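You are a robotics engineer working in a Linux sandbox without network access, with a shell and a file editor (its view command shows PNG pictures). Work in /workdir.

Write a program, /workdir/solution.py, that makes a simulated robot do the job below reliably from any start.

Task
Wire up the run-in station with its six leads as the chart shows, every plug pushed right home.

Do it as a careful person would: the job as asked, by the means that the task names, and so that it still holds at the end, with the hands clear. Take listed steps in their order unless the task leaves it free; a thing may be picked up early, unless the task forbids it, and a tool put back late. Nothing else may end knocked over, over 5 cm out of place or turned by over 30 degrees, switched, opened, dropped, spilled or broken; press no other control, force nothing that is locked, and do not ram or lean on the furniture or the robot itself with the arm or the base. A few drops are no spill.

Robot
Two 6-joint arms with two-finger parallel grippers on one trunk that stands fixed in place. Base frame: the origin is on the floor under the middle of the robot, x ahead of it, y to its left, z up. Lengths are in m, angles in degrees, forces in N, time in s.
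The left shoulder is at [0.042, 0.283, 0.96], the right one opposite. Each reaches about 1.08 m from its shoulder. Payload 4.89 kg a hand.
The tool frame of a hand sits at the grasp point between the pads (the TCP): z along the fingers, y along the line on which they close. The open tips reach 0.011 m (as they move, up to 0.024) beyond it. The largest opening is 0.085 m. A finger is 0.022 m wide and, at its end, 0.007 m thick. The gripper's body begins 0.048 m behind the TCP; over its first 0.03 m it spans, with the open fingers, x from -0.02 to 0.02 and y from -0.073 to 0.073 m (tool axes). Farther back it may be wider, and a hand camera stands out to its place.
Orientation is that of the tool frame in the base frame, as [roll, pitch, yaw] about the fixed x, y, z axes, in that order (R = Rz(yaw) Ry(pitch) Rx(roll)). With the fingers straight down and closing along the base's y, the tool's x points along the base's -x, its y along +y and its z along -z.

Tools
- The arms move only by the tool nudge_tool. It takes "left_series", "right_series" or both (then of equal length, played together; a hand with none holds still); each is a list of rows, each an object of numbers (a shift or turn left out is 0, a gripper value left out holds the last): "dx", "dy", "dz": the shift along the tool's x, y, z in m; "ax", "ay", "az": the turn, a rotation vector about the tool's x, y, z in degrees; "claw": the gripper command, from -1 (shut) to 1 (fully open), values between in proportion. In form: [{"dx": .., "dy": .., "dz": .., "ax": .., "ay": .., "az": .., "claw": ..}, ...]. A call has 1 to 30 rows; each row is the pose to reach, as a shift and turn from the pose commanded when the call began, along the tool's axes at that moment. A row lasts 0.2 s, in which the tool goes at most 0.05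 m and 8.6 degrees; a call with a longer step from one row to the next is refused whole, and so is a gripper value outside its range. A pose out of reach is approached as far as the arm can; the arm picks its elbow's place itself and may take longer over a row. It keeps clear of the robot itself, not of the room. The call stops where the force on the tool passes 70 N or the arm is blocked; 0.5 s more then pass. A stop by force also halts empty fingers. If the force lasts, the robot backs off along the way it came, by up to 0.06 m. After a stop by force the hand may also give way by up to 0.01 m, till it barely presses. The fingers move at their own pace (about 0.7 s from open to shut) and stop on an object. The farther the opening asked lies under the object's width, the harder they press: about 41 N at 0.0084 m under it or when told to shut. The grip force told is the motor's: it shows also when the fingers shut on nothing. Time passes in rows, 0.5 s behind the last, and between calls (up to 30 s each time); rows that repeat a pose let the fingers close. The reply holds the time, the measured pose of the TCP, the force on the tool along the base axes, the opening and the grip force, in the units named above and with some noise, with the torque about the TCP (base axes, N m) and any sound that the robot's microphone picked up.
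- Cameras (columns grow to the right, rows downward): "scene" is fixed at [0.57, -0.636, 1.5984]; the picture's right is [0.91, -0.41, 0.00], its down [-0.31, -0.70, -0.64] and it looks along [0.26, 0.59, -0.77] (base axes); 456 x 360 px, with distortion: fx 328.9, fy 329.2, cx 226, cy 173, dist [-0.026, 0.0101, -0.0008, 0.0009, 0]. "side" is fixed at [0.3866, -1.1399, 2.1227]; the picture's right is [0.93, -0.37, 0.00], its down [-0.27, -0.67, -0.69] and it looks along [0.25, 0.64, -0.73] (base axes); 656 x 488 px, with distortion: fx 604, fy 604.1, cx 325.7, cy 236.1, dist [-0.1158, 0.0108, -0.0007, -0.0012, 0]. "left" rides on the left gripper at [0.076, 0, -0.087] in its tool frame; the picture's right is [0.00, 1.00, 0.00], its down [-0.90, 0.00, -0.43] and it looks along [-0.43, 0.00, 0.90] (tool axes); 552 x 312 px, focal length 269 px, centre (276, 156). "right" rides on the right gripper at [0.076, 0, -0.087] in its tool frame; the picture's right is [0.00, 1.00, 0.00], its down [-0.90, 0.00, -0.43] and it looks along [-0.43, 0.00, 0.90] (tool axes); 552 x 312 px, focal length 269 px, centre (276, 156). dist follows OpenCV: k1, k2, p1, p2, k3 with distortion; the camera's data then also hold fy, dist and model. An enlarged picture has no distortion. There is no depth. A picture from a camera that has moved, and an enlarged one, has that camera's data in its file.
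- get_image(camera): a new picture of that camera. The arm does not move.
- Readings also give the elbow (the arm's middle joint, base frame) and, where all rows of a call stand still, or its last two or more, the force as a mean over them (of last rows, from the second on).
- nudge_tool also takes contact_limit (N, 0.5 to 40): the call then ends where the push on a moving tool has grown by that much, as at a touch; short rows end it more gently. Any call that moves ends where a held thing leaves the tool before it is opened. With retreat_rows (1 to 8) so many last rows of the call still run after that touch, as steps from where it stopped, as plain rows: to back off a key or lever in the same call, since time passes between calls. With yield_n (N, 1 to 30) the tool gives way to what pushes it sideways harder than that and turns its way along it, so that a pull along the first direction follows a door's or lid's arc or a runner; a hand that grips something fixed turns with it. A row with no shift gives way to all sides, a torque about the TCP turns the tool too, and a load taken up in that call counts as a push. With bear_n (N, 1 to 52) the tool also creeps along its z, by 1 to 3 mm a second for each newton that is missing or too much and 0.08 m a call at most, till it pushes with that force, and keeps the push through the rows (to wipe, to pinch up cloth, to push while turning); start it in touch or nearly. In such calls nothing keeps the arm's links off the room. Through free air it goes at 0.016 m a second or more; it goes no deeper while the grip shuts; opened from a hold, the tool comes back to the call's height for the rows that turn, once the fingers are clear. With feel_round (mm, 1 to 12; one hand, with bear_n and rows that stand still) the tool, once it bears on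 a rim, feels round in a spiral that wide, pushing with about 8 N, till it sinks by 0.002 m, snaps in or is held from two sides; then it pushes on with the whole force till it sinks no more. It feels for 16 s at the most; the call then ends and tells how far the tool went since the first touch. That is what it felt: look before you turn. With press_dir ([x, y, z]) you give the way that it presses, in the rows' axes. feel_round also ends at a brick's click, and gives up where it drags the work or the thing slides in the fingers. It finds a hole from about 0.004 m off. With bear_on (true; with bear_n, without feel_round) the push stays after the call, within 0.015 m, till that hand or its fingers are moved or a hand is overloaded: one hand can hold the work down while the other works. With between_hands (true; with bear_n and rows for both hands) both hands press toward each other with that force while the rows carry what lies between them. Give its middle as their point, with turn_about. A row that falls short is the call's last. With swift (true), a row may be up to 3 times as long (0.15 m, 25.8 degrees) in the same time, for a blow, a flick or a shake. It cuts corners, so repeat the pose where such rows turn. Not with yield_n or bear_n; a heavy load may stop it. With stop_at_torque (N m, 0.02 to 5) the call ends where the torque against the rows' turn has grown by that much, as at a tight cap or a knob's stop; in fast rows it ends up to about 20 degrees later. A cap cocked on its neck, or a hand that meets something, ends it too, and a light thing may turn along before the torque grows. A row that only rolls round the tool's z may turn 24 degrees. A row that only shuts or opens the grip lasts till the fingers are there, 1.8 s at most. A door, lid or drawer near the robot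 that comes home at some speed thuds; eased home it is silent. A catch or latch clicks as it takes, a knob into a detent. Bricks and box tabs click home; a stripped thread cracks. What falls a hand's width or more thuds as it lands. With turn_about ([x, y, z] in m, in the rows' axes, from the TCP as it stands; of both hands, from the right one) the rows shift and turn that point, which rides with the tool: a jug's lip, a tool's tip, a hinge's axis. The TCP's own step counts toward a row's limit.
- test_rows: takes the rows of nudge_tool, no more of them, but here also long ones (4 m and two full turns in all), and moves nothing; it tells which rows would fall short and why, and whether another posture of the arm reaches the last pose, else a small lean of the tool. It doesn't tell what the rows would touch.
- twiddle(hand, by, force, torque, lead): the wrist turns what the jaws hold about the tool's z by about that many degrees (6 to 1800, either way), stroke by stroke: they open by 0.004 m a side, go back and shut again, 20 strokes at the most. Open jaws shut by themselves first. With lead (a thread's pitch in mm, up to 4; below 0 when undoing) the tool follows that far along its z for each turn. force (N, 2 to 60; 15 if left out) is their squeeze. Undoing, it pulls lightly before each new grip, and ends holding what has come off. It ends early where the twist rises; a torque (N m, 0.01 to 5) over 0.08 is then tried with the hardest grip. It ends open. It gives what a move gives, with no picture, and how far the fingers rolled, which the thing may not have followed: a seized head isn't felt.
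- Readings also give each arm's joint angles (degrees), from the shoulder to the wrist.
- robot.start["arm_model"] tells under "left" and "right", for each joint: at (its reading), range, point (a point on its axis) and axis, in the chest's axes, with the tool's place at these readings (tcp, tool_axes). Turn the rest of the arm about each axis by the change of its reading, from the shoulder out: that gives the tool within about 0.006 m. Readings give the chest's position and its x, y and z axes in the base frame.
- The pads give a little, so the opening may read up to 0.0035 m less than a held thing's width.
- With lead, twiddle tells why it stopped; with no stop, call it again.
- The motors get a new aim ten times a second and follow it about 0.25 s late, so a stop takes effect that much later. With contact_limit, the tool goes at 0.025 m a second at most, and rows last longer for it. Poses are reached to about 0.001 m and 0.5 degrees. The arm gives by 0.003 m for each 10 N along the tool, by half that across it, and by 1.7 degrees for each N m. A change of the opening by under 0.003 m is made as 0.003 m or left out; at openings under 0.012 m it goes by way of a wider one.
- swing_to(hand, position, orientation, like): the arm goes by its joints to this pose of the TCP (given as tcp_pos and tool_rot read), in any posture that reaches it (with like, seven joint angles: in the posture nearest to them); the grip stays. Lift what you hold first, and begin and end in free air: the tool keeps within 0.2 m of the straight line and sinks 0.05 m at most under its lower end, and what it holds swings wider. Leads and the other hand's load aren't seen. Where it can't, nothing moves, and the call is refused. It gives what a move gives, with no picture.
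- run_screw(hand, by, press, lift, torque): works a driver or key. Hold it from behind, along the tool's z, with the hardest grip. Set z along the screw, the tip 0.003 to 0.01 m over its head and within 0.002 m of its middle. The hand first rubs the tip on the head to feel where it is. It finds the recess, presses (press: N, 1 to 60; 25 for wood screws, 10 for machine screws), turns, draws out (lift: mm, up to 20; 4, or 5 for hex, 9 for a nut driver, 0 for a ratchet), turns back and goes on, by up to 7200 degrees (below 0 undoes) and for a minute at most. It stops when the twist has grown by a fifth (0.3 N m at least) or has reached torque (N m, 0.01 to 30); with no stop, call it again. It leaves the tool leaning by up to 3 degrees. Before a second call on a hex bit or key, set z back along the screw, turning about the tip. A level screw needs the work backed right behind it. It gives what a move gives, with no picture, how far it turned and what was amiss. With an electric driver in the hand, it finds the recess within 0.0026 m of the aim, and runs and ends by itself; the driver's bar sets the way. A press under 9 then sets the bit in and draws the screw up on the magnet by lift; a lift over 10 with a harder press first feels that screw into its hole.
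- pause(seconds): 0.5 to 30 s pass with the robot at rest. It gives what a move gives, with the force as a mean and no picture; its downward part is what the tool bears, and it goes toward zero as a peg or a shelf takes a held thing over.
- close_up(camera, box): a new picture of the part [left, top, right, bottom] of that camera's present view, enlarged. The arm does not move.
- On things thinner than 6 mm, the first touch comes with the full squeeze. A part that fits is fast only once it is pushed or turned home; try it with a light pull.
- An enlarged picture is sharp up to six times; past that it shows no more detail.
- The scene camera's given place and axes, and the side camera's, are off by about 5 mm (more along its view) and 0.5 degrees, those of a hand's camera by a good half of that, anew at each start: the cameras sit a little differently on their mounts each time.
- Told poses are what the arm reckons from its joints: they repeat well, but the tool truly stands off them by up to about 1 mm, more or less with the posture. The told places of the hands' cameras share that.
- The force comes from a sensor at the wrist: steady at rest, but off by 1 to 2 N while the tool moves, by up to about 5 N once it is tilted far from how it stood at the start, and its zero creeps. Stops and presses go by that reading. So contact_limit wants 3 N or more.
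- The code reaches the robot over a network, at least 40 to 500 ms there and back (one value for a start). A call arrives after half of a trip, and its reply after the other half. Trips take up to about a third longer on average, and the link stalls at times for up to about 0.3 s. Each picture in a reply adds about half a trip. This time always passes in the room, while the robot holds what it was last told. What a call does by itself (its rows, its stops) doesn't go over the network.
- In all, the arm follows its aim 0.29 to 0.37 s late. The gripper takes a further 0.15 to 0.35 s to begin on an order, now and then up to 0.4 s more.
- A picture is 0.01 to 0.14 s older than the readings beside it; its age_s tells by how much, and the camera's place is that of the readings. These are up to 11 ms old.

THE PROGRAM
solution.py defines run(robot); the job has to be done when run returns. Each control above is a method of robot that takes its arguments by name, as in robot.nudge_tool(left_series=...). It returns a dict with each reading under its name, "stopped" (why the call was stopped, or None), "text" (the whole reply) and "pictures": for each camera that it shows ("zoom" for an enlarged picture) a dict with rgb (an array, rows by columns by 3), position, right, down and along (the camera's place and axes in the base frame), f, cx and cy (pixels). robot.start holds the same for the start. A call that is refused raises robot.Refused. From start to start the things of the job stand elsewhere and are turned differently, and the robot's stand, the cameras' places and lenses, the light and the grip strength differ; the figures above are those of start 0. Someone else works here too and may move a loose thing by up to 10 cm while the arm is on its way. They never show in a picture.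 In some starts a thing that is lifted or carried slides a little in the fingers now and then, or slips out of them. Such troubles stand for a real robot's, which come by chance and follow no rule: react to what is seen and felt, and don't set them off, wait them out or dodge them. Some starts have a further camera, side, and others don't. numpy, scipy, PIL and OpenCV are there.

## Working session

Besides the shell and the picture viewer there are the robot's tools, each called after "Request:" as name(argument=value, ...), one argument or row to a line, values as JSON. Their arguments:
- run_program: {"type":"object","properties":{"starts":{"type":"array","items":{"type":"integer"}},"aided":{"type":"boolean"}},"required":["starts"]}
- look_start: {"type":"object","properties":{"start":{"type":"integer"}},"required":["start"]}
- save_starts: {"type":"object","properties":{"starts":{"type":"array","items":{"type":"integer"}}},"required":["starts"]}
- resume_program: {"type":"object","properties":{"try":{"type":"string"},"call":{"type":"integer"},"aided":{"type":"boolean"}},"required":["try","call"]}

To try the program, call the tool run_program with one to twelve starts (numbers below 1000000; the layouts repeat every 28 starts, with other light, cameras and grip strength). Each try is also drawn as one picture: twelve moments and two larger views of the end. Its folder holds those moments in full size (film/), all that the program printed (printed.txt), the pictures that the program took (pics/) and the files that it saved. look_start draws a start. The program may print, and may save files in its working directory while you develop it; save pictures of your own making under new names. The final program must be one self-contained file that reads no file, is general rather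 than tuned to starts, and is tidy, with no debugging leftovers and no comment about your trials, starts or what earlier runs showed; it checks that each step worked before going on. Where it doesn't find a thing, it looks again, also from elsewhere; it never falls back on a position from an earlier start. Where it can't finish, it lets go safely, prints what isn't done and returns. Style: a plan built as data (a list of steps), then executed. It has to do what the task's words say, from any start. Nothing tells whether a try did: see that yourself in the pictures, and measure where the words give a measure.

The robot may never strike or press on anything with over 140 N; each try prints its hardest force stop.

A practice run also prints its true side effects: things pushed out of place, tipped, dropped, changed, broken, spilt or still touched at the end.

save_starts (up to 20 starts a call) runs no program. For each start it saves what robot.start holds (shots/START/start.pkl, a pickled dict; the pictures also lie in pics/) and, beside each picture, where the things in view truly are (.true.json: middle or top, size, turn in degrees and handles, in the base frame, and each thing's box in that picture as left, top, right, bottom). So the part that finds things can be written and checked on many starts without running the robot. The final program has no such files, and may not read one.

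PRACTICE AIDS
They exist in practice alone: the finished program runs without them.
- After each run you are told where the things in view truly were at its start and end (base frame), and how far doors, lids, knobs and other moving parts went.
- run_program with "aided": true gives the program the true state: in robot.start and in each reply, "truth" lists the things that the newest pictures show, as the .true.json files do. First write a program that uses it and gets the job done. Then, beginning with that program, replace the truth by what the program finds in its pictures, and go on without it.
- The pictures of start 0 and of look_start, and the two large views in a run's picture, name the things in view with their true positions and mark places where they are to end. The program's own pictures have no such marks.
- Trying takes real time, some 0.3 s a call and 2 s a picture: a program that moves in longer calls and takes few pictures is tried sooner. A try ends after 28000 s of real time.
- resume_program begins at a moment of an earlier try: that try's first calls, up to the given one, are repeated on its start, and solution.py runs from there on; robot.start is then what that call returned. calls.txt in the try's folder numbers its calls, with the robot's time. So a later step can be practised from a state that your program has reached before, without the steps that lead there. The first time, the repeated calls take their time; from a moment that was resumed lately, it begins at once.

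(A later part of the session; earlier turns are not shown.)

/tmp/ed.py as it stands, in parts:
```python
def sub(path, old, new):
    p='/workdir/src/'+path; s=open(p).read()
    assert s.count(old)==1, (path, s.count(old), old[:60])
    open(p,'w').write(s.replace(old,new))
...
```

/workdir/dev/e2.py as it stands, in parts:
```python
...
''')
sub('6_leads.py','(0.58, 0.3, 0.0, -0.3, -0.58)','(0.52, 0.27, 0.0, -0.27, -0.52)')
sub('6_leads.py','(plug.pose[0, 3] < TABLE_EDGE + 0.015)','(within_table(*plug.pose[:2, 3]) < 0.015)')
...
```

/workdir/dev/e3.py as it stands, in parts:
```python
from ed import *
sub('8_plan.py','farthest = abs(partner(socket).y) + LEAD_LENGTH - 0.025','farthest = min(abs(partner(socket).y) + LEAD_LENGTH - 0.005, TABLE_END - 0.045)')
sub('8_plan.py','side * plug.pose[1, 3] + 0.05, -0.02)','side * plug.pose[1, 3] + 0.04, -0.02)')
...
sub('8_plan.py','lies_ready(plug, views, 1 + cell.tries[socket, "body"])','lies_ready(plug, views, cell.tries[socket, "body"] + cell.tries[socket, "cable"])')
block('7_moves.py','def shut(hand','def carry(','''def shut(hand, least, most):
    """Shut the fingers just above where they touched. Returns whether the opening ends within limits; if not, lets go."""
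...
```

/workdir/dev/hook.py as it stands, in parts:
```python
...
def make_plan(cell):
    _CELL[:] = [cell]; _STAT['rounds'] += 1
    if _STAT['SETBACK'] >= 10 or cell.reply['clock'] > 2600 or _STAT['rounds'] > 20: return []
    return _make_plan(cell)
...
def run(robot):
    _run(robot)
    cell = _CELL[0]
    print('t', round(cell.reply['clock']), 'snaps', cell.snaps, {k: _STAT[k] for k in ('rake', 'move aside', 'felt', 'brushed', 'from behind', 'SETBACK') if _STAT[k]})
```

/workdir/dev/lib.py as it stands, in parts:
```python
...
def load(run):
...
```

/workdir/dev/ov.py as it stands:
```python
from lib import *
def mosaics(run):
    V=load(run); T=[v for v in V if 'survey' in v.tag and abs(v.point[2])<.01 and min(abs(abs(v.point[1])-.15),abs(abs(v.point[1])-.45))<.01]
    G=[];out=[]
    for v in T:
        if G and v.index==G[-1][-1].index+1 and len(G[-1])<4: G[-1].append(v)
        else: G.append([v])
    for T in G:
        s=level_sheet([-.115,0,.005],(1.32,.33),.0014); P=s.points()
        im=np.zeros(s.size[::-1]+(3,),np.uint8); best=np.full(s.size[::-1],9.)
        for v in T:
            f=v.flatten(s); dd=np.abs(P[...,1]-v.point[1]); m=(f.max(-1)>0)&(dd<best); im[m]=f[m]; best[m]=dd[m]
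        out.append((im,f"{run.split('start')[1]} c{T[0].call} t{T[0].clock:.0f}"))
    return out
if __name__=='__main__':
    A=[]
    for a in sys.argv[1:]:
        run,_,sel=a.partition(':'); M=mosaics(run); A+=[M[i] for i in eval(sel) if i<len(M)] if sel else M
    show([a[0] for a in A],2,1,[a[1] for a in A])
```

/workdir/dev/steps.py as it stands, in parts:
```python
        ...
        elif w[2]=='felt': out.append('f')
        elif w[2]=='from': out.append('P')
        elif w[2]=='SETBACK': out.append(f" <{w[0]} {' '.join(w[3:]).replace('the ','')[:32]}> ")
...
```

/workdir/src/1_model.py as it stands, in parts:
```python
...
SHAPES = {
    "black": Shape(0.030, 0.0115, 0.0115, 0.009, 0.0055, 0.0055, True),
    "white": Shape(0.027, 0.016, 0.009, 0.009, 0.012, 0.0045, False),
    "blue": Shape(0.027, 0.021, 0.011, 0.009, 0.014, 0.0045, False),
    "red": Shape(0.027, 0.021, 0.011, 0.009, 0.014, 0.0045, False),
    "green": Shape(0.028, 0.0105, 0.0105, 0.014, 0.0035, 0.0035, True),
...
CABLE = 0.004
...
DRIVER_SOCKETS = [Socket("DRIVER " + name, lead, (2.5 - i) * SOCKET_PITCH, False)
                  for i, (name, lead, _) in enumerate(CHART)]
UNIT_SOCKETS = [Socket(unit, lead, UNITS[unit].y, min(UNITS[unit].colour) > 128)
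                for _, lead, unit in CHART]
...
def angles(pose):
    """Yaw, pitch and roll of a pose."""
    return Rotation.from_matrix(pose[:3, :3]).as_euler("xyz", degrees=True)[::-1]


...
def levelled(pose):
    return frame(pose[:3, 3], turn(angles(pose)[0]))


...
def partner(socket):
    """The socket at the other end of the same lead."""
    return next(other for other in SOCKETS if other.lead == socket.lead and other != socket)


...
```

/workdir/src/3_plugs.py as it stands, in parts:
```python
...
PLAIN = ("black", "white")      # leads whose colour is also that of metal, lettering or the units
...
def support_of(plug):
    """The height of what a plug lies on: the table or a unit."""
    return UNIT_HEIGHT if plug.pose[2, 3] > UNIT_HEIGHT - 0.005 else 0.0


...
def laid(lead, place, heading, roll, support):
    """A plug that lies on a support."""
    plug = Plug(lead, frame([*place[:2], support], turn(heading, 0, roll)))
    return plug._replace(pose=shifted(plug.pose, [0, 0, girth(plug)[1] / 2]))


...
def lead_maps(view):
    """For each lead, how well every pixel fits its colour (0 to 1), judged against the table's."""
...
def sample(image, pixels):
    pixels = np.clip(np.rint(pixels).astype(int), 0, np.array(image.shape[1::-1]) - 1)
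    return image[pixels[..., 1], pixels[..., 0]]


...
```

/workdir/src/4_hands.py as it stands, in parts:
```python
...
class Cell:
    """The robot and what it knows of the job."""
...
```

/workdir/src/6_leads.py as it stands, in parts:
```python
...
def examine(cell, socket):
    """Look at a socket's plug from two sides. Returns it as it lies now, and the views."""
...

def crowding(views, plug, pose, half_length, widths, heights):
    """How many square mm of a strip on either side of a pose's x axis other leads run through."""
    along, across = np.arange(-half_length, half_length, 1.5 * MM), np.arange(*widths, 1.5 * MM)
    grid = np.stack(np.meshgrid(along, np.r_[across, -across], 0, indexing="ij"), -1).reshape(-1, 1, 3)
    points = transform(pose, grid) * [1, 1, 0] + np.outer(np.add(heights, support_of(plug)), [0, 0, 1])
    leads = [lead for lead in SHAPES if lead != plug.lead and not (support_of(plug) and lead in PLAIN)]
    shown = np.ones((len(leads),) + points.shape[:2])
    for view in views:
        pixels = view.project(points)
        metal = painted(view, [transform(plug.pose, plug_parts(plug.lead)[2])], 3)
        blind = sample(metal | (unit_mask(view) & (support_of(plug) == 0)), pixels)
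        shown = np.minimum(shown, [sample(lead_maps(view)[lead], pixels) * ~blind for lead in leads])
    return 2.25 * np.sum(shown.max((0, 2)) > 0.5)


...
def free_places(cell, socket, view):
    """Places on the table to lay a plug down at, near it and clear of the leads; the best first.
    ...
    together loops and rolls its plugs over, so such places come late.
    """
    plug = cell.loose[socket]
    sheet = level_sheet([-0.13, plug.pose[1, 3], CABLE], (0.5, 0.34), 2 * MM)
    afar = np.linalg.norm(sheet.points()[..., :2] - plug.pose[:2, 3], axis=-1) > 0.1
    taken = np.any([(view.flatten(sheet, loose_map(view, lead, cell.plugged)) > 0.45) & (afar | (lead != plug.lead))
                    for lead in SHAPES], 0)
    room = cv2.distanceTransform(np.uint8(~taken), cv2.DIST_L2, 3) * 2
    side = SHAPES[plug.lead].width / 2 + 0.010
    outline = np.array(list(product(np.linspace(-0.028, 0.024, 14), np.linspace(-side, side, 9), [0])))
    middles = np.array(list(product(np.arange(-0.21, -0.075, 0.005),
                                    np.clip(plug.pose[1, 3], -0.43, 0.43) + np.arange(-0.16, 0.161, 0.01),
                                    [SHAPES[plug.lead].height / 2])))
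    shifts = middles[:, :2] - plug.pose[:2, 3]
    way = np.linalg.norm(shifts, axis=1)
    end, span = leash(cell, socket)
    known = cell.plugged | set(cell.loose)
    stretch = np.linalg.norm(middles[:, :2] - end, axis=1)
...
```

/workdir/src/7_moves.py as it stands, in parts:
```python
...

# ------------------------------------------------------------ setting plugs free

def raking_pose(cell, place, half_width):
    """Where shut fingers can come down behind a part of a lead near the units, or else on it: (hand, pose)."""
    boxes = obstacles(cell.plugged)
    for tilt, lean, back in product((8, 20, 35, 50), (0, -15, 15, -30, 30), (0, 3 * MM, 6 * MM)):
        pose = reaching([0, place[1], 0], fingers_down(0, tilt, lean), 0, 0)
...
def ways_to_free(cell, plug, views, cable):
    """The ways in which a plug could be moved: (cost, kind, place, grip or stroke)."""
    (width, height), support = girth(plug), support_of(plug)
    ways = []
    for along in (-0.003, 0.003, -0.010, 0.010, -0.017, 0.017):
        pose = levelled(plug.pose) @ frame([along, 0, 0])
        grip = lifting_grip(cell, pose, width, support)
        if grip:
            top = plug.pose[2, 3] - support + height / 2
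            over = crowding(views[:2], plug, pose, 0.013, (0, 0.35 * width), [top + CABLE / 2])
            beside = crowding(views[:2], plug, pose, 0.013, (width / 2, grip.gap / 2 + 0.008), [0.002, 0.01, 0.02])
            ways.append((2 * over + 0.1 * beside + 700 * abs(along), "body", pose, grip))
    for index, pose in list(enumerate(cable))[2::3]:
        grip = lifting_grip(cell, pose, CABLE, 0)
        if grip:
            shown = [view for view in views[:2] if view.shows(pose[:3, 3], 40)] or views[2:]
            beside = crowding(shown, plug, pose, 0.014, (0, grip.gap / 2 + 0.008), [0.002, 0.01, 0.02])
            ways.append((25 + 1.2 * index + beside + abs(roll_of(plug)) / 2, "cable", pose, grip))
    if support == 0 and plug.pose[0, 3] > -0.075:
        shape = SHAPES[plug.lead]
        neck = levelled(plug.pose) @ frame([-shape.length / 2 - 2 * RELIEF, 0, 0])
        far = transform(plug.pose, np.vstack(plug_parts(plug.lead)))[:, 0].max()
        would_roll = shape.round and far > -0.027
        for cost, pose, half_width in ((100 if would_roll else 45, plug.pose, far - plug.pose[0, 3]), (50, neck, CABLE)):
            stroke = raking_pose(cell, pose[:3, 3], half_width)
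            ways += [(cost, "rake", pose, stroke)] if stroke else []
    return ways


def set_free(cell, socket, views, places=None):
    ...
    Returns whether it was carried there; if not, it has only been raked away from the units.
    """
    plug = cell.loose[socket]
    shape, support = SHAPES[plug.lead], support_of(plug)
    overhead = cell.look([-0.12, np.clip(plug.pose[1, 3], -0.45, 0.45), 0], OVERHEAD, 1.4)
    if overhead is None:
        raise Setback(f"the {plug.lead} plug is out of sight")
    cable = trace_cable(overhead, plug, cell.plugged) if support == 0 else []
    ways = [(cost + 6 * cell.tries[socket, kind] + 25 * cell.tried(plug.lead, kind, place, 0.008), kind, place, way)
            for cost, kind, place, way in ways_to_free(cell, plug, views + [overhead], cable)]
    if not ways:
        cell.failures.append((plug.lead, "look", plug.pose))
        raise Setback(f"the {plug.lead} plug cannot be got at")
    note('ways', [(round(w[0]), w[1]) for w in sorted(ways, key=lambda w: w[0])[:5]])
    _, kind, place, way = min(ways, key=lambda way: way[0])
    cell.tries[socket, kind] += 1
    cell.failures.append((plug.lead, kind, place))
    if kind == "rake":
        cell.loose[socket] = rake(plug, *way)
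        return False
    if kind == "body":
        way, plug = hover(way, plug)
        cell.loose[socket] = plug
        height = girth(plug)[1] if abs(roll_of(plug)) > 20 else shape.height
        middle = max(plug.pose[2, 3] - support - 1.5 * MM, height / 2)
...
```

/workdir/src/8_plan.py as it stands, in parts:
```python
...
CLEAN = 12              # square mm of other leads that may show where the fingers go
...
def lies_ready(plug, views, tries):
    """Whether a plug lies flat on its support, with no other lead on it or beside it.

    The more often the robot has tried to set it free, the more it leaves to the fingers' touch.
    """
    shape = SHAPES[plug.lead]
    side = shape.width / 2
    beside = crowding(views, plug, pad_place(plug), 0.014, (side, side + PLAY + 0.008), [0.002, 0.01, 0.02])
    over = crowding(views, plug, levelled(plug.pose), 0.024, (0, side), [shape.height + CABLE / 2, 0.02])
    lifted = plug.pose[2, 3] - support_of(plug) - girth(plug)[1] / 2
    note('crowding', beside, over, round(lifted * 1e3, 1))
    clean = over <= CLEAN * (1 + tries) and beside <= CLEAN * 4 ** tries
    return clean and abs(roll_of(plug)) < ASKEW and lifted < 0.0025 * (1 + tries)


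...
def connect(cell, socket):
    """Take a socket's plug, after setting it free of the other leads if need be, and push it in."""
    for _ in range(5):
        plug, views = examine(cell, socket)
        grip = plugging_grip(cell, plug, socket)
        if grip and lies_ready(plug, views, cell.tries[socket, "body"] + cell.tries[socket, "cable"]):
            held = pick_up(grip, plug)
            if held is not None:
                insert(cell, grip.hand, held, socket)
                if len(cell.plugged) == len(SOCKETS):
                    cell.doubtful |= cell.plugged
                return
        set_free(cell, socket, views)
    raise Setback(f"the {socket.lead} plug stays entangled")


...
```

```bash
cd /workdir/runs; f(){ awk -v a=$2 -v b=$3 '$1>=a && $1<=b' $1/notes.txt | grep -E "examined|crowding|move aside|STEP|SETB|touch" | cut -c1-130; echo; }; f 021_start125 590 722; f 021_start125 930 1060
```

```text
591 v196 examined yellow [-178.7  -70.1    8. ] [89.2 -0.2 -3.3] True 0.1
591 v196 crowding 0.0 0.0 1.6
596 v197 touch 0.4
611 v199 STEP connect DRIVER OUT 1 1303.5
616 v201 examined blue [-142.7  117.2    7.6] [101.4  -2.3  -4.6] True 0.12
616 v201 crowding 83.25 218.25 1.3
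624 v203 touch 0.2 8.6
626 v203 move aside blue [-143.1  117.6    7.6] [-190.   117.6    5.5] 100.0 (0,)
637 v205 examined blue [-190.5  115.9    7.9] [99.8 -0.7 -8.7] True 0.14
637 v205 crowding 78.75 222.75 0.9
646 v207 touch 0.1 8.9
648 v207 move aside blue [-190.6  116.     7.9] [-145.   116.     5.5] 100.0 (0,)
659 v209 examined blue [-145.4  114.9    8.5] [100.2   1.1 -10.7] True 0.19
659 v209 crowding 47.25 159.75 1.1
668 v211 touch 0.4 9.4
670 v211 move aside blue [-145.7  115.9    8.4] [-195.   145.9    5.5] 100.0 (0,)
681 v213 examined blue [-195.5  144.4    7.9] [100.3   0.1  -7.6] True 0.18
681 v213 crowding 0.0 144.0 1.1
690 v215 touch 0.1 8.9
692 v215 move aside blue [-195.3  145.5    7.9] [-170.   145.5    5.5] 100.0 (0,)
703 v217 examined blue [-170.1  144.2    8.4] [101.1   2.8  -6.9] True 0.21
703 v217 crowding 0.0 148.5 1.7
712 v219 touch 0.1 9.3
714 v219 move aside blue [-170.3  145.4    8.3] [-210.   175.4    5.5] 75.0 (0,)
721 v219 SETBACK the blue plug stays entangled

930 v269 STEP connect NETWORK 2024.0
934 v271 examined yellow [-187.3 -501.4    8.1] [-80.8   0.4   2.1] True 0.13
934 v271 crowding 0.0 0.0 1.8
939 v272 touch 0.2
956 v274 STEP connect DOCK A 2081.2
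961 v276 examined red [-137.4  450.3    6.7] [85.8  0.5 -7.3] True 0.19
961 v276 crowding 38.25 119.25 -0.1
968 v278 touch -0.2 8.0
970 v278 move aside red [-137.1  450.5    6.7] [-100.   450.     5.5] 85.0 (0,)
981 v280 examined red [-99.5 451.1   6.5] [85.5 -0.2 -8.4] True 0.21
981 v280 crowding 60.75 74.25 -0.5
988 v282 touch -0.3 8.0
990 v282 move aside red [-99.2 450.7   6.5] [-140.   440.     5.5] 85.0 (0,)
1001 v284 examined red [-139.7  440.3    5.9] [86.1 -0.7 -6.6] True 0.19
1001 v284 crowding 36.0 105.75 -0.7
1008 v286 touch -0.5 8.0
1010 v286 move aside red [-139.7  440.6    5.9] [-85.  430.    5.5] 86.0 (0,)
1021 v288 examined red [-85.4 430.1   6.4] [85.7 -0.7 -7.8] True 0.21
1021 v288 crowding 58.5 94.5 -0.5
1028 v290 touch -0.5 8.0
1030 v290 move aside red [-85.3 429.8   6.4] [-135.   409.8    5.5] 85.0 (0,)
1041 v292 examined red [-134.7  410.9    6.2] [86.5  0.  -6.9] True 0.17
1041 v292 crowding 36.0 135.0 -0.5
1047 v293 touch -0.3 2.0
1049 v293 move aside red [-134.7  410.9    6.2] [-100.   400.9    5.5] 86.0 (0,)
1056 v293 SETBACK the red plug stays entangled
```

```bash
cd /workdir/dev; python ov.py 021_start125:"[0,1,5,8,10,11,12,13,14]" 021_start113:"[0,1,4,5,7,8,9]"
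```

```text
(no output)
```

View /workdir/view/m.png

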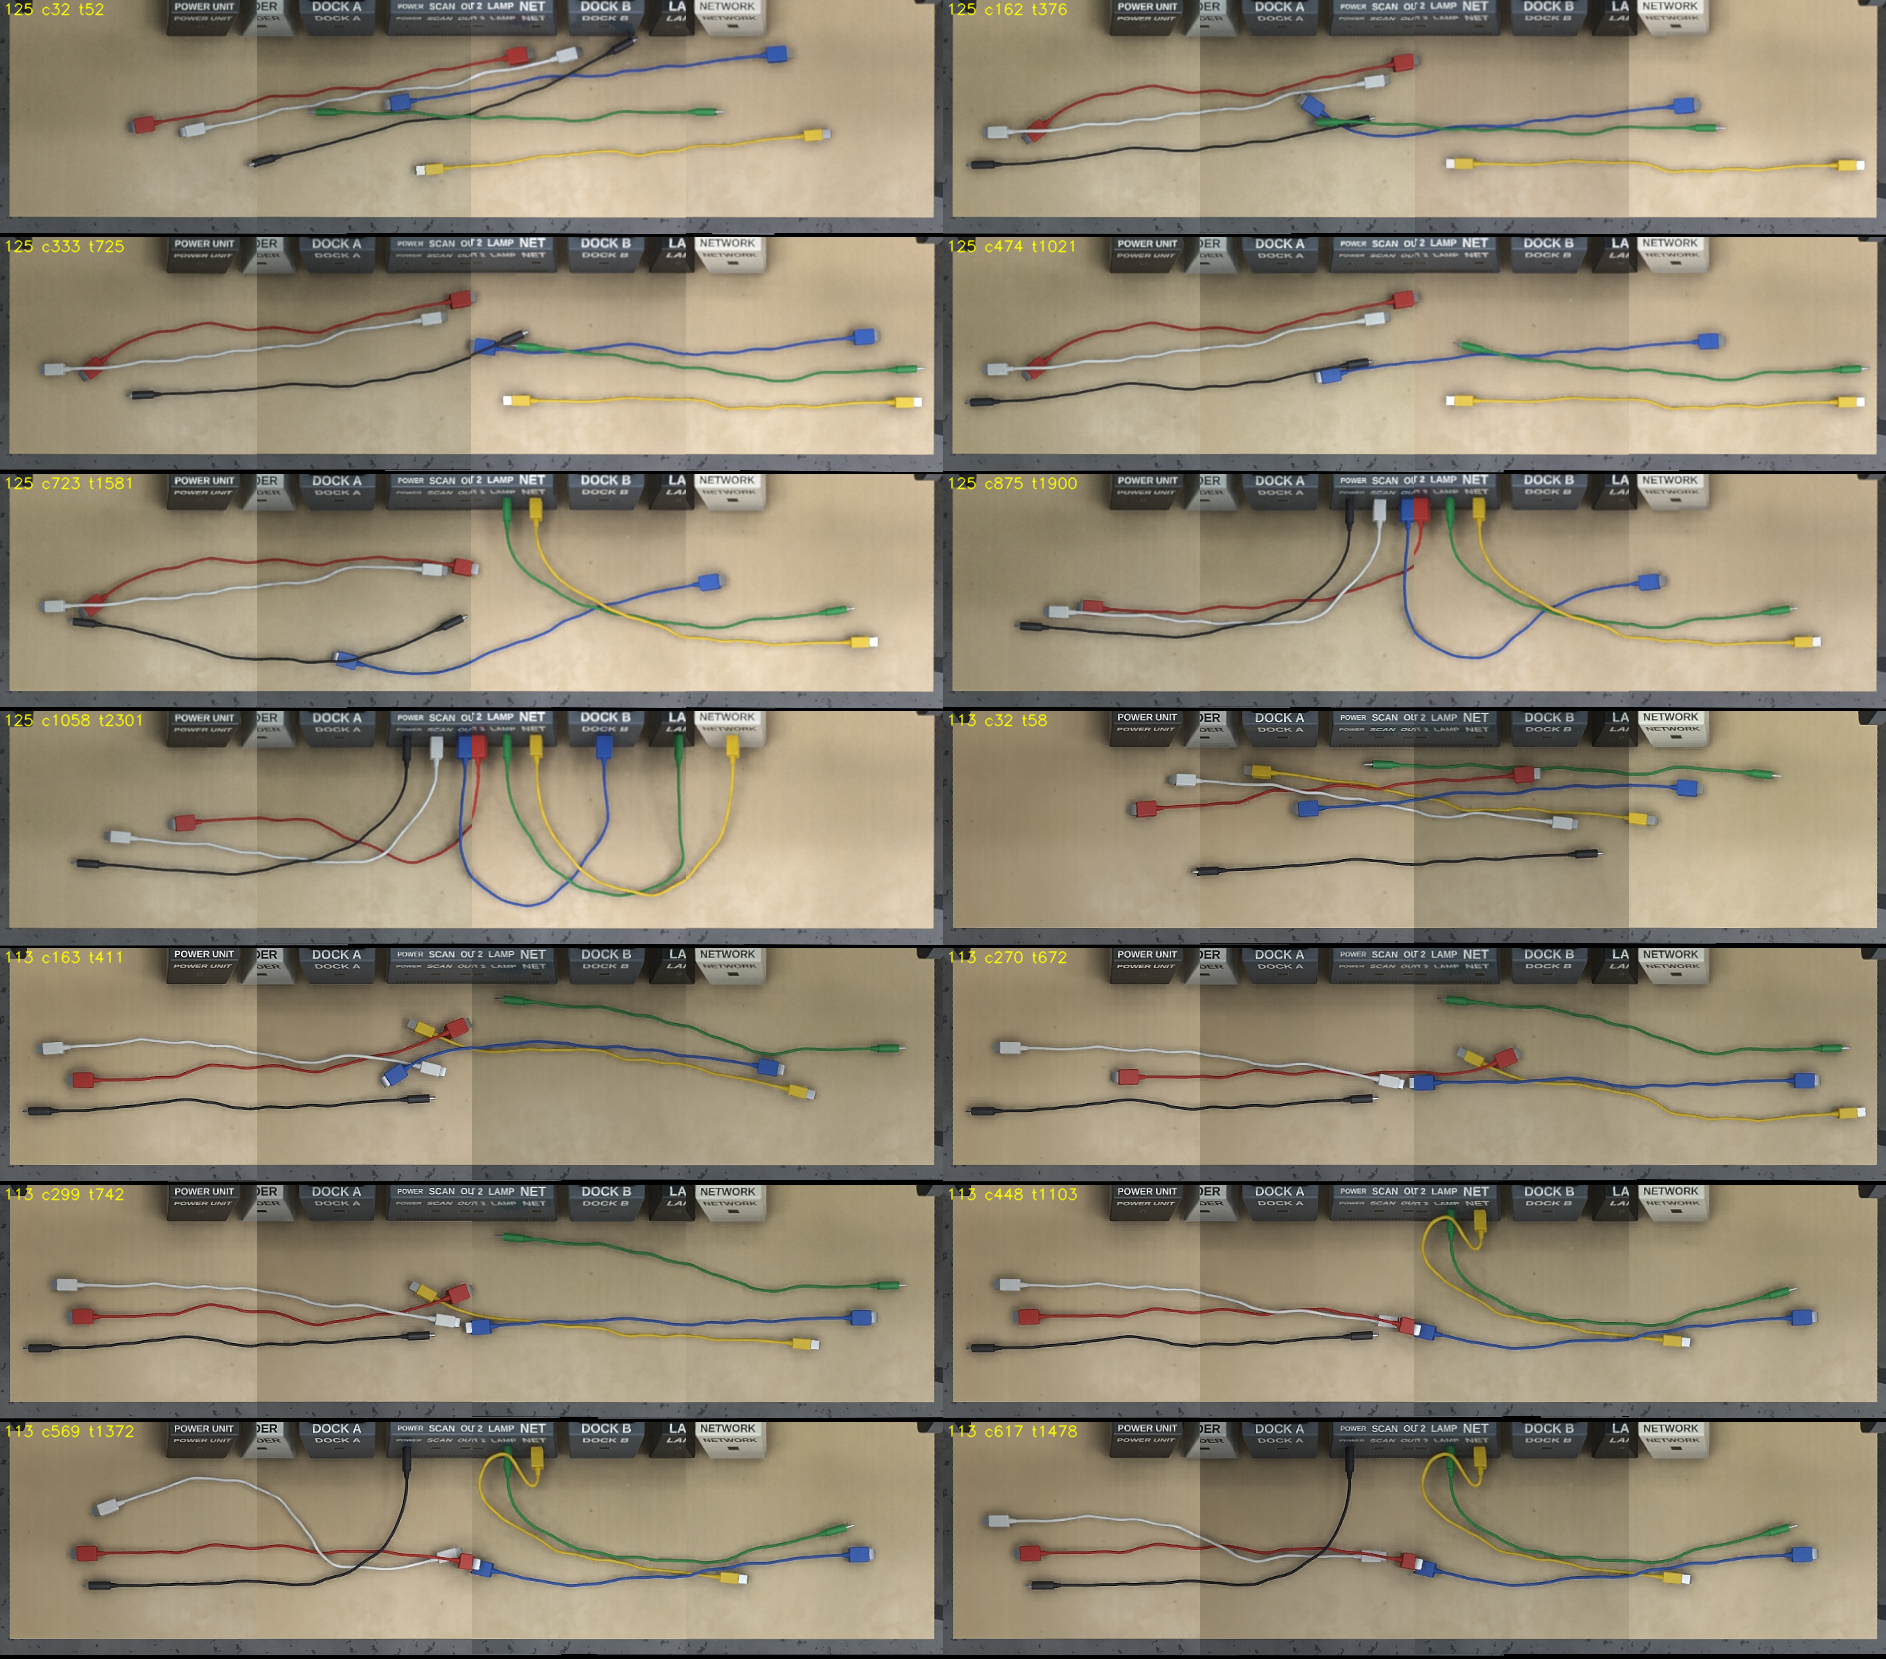

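```bash
cd /workdir/dev; cat > /tmp/e.py <<'E'
from ed import *
sub('6_leads.py','''def crowding(views, plug, pose, half_length, widths, heights):
    """How many square mm of a strip on either side of a pose's x axis other leads run through."""
''','''def crowding(views, plug, pose, half_length, widths, heights, among=SHAPES):
    """How many square mm of a strip on either side of a pose's x axis other leads run through."""
''')
sub('6_leads.py','''    leads = [lead for lead in SHAPES if lead != plug.lead and not (support_of(plug) and lead in PLAIN)]
''','''    leads = [lead for lead in among if lead != plug.lead and not (support_of(plug) and lead in PLAIN)]
''')
sub('6_leads.py','''    return 2.25 * np.sum(shown.max((0, 2)) > 0.5)
''','''    return 2.25 * np.sum((shown > 0.5).any((0, 2)))


def covering(views, plug, among=SHAPES):
    """How many square mm of a plug other leads lie over."""
    shape = SHAPES[plug.lead]
    heights = [shape.height + CABLE / 2, 0.02]
    return crowding(views, plug, levelled(plug.pose), 0.024, (0, shape.width / 2), heights, among)
''')
sub('6_leads.py','''        shown = np.minimum(shown, [sample(lead_maps(view)[lead], pixels) * ~blind for lead in leads])
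''','''        for layer, lead in zip(shown, leads):
            np.minimum(layer, sample(lead_maps(view)[lead], pixels) * ~blind, out=layer)
''')
sub('8_plan.py','''    shape = SHAPES[plug.lead]
    side = shape.width / 2
''','''    side = SHAPES[plug.lead].width / 2
''')
sub('8_plan.py','''    over = crowding(views, plug, levelled(plug.pose), 0.024, (0, side), [shape.height + CABLE / 2, 0.02])
''','''    over = covering(views, plug)
''')
sub('8_plan.py','''    """Take a socket's plug, after setting it free of the other leads if need be, and push it in."""
    for _ in range(5):
        plug, views = examine(cell, socket)
''','''    """Take a socket's plug, after setting it free of the other leads if need be, and push it in.

    A plug that lies under a lead whose turn is still to come is left for later, once.
    """
    row = DRIVER_SOCKETS if socket in DRIVER_SOCKETS else UNIT_SOCKETS
    waiting = [other.lead for other in row if other in cell.loose and not cell.tries[other, connect]]
    for _ in range(4):
        plug, views = examine(cell, socket)
        if cell.tries[socket, connect] == 1 and covering(views, plug, waiting) > 5 * CLEAN:
            note('deferred', socket.name, covering(views, plug, waiting))
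            return
''')
sub('7_moves.py','ways = [(cost + 6 * cell.tries[socket, kind] + 25','ways = [(cost + REPEAT[kind] * cell.tries[socket, kind] + 25')
sub('7_moves.py','''    cell.tries[socket, kind] += 1
''','''    cell.tries[socket, kind] += kind == "rake" or not places
''')
sub('7_moves.py','''# ------------------------------------------------------------ setting plugs free

''','''# ------------------------------------------------------------ setting plugs free

REPEAT = {"body": 15, "cable": 15, "rake": 6}       # how much less a way promises each time it has been tried


''')
E
python /tmp/e.py; sed -i "s/>= 10 or cell.reply\['clock'\] > 2600 or _STAT\['rounds'\] > 20/>= 11 or cell.reply['clock'] > 3000 or _STAT['rounds'] > 24/; s/'from behind', 'SETBACK'/'from behind', 'deferred', 'SETBACK'/" hook.py; sed -i "s/elif w\[2\]=='from'/elif w[2]=='deferred': out.append('D')\n        elif w[2]=='from'/" steps.py; cd ..; ./build.sh; cd dev; cat > t22.py <<'E'
from lib import *
def note(*a): pass
V=load('021_start125'); vs=V[199:201]
p=laid('blue',[-.1427,.1172],101.4,0,0)
print([v.tag for v in vs],covering(vs,p),covering(vs,p,['black']),covering(vs,p,['red']),covering(vs,p,[]))
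class R: start={}
cell=Cell(R)
s=DRIVER_SOCKETS[2]; cell.loose={s:p,partner(s):laid('blue',[-.1,-.4],-90,0,0)}
print([(q[:2,3]*1e3,angles(q)[0].round()) for q in free_places(cell,s,V[201])[:3]])
E
python t22.py
```

```text
['look<examine<connect', 'look<examine<connect'] 220.5 220.5 0.0 0.0
[(array([-190. ,  117.2]), np.float64(100.0)), (array([-190. ,  127.2]), np.float64(100.0)), (array([-190. ,  107.2]), np.float64(100.0))]
```

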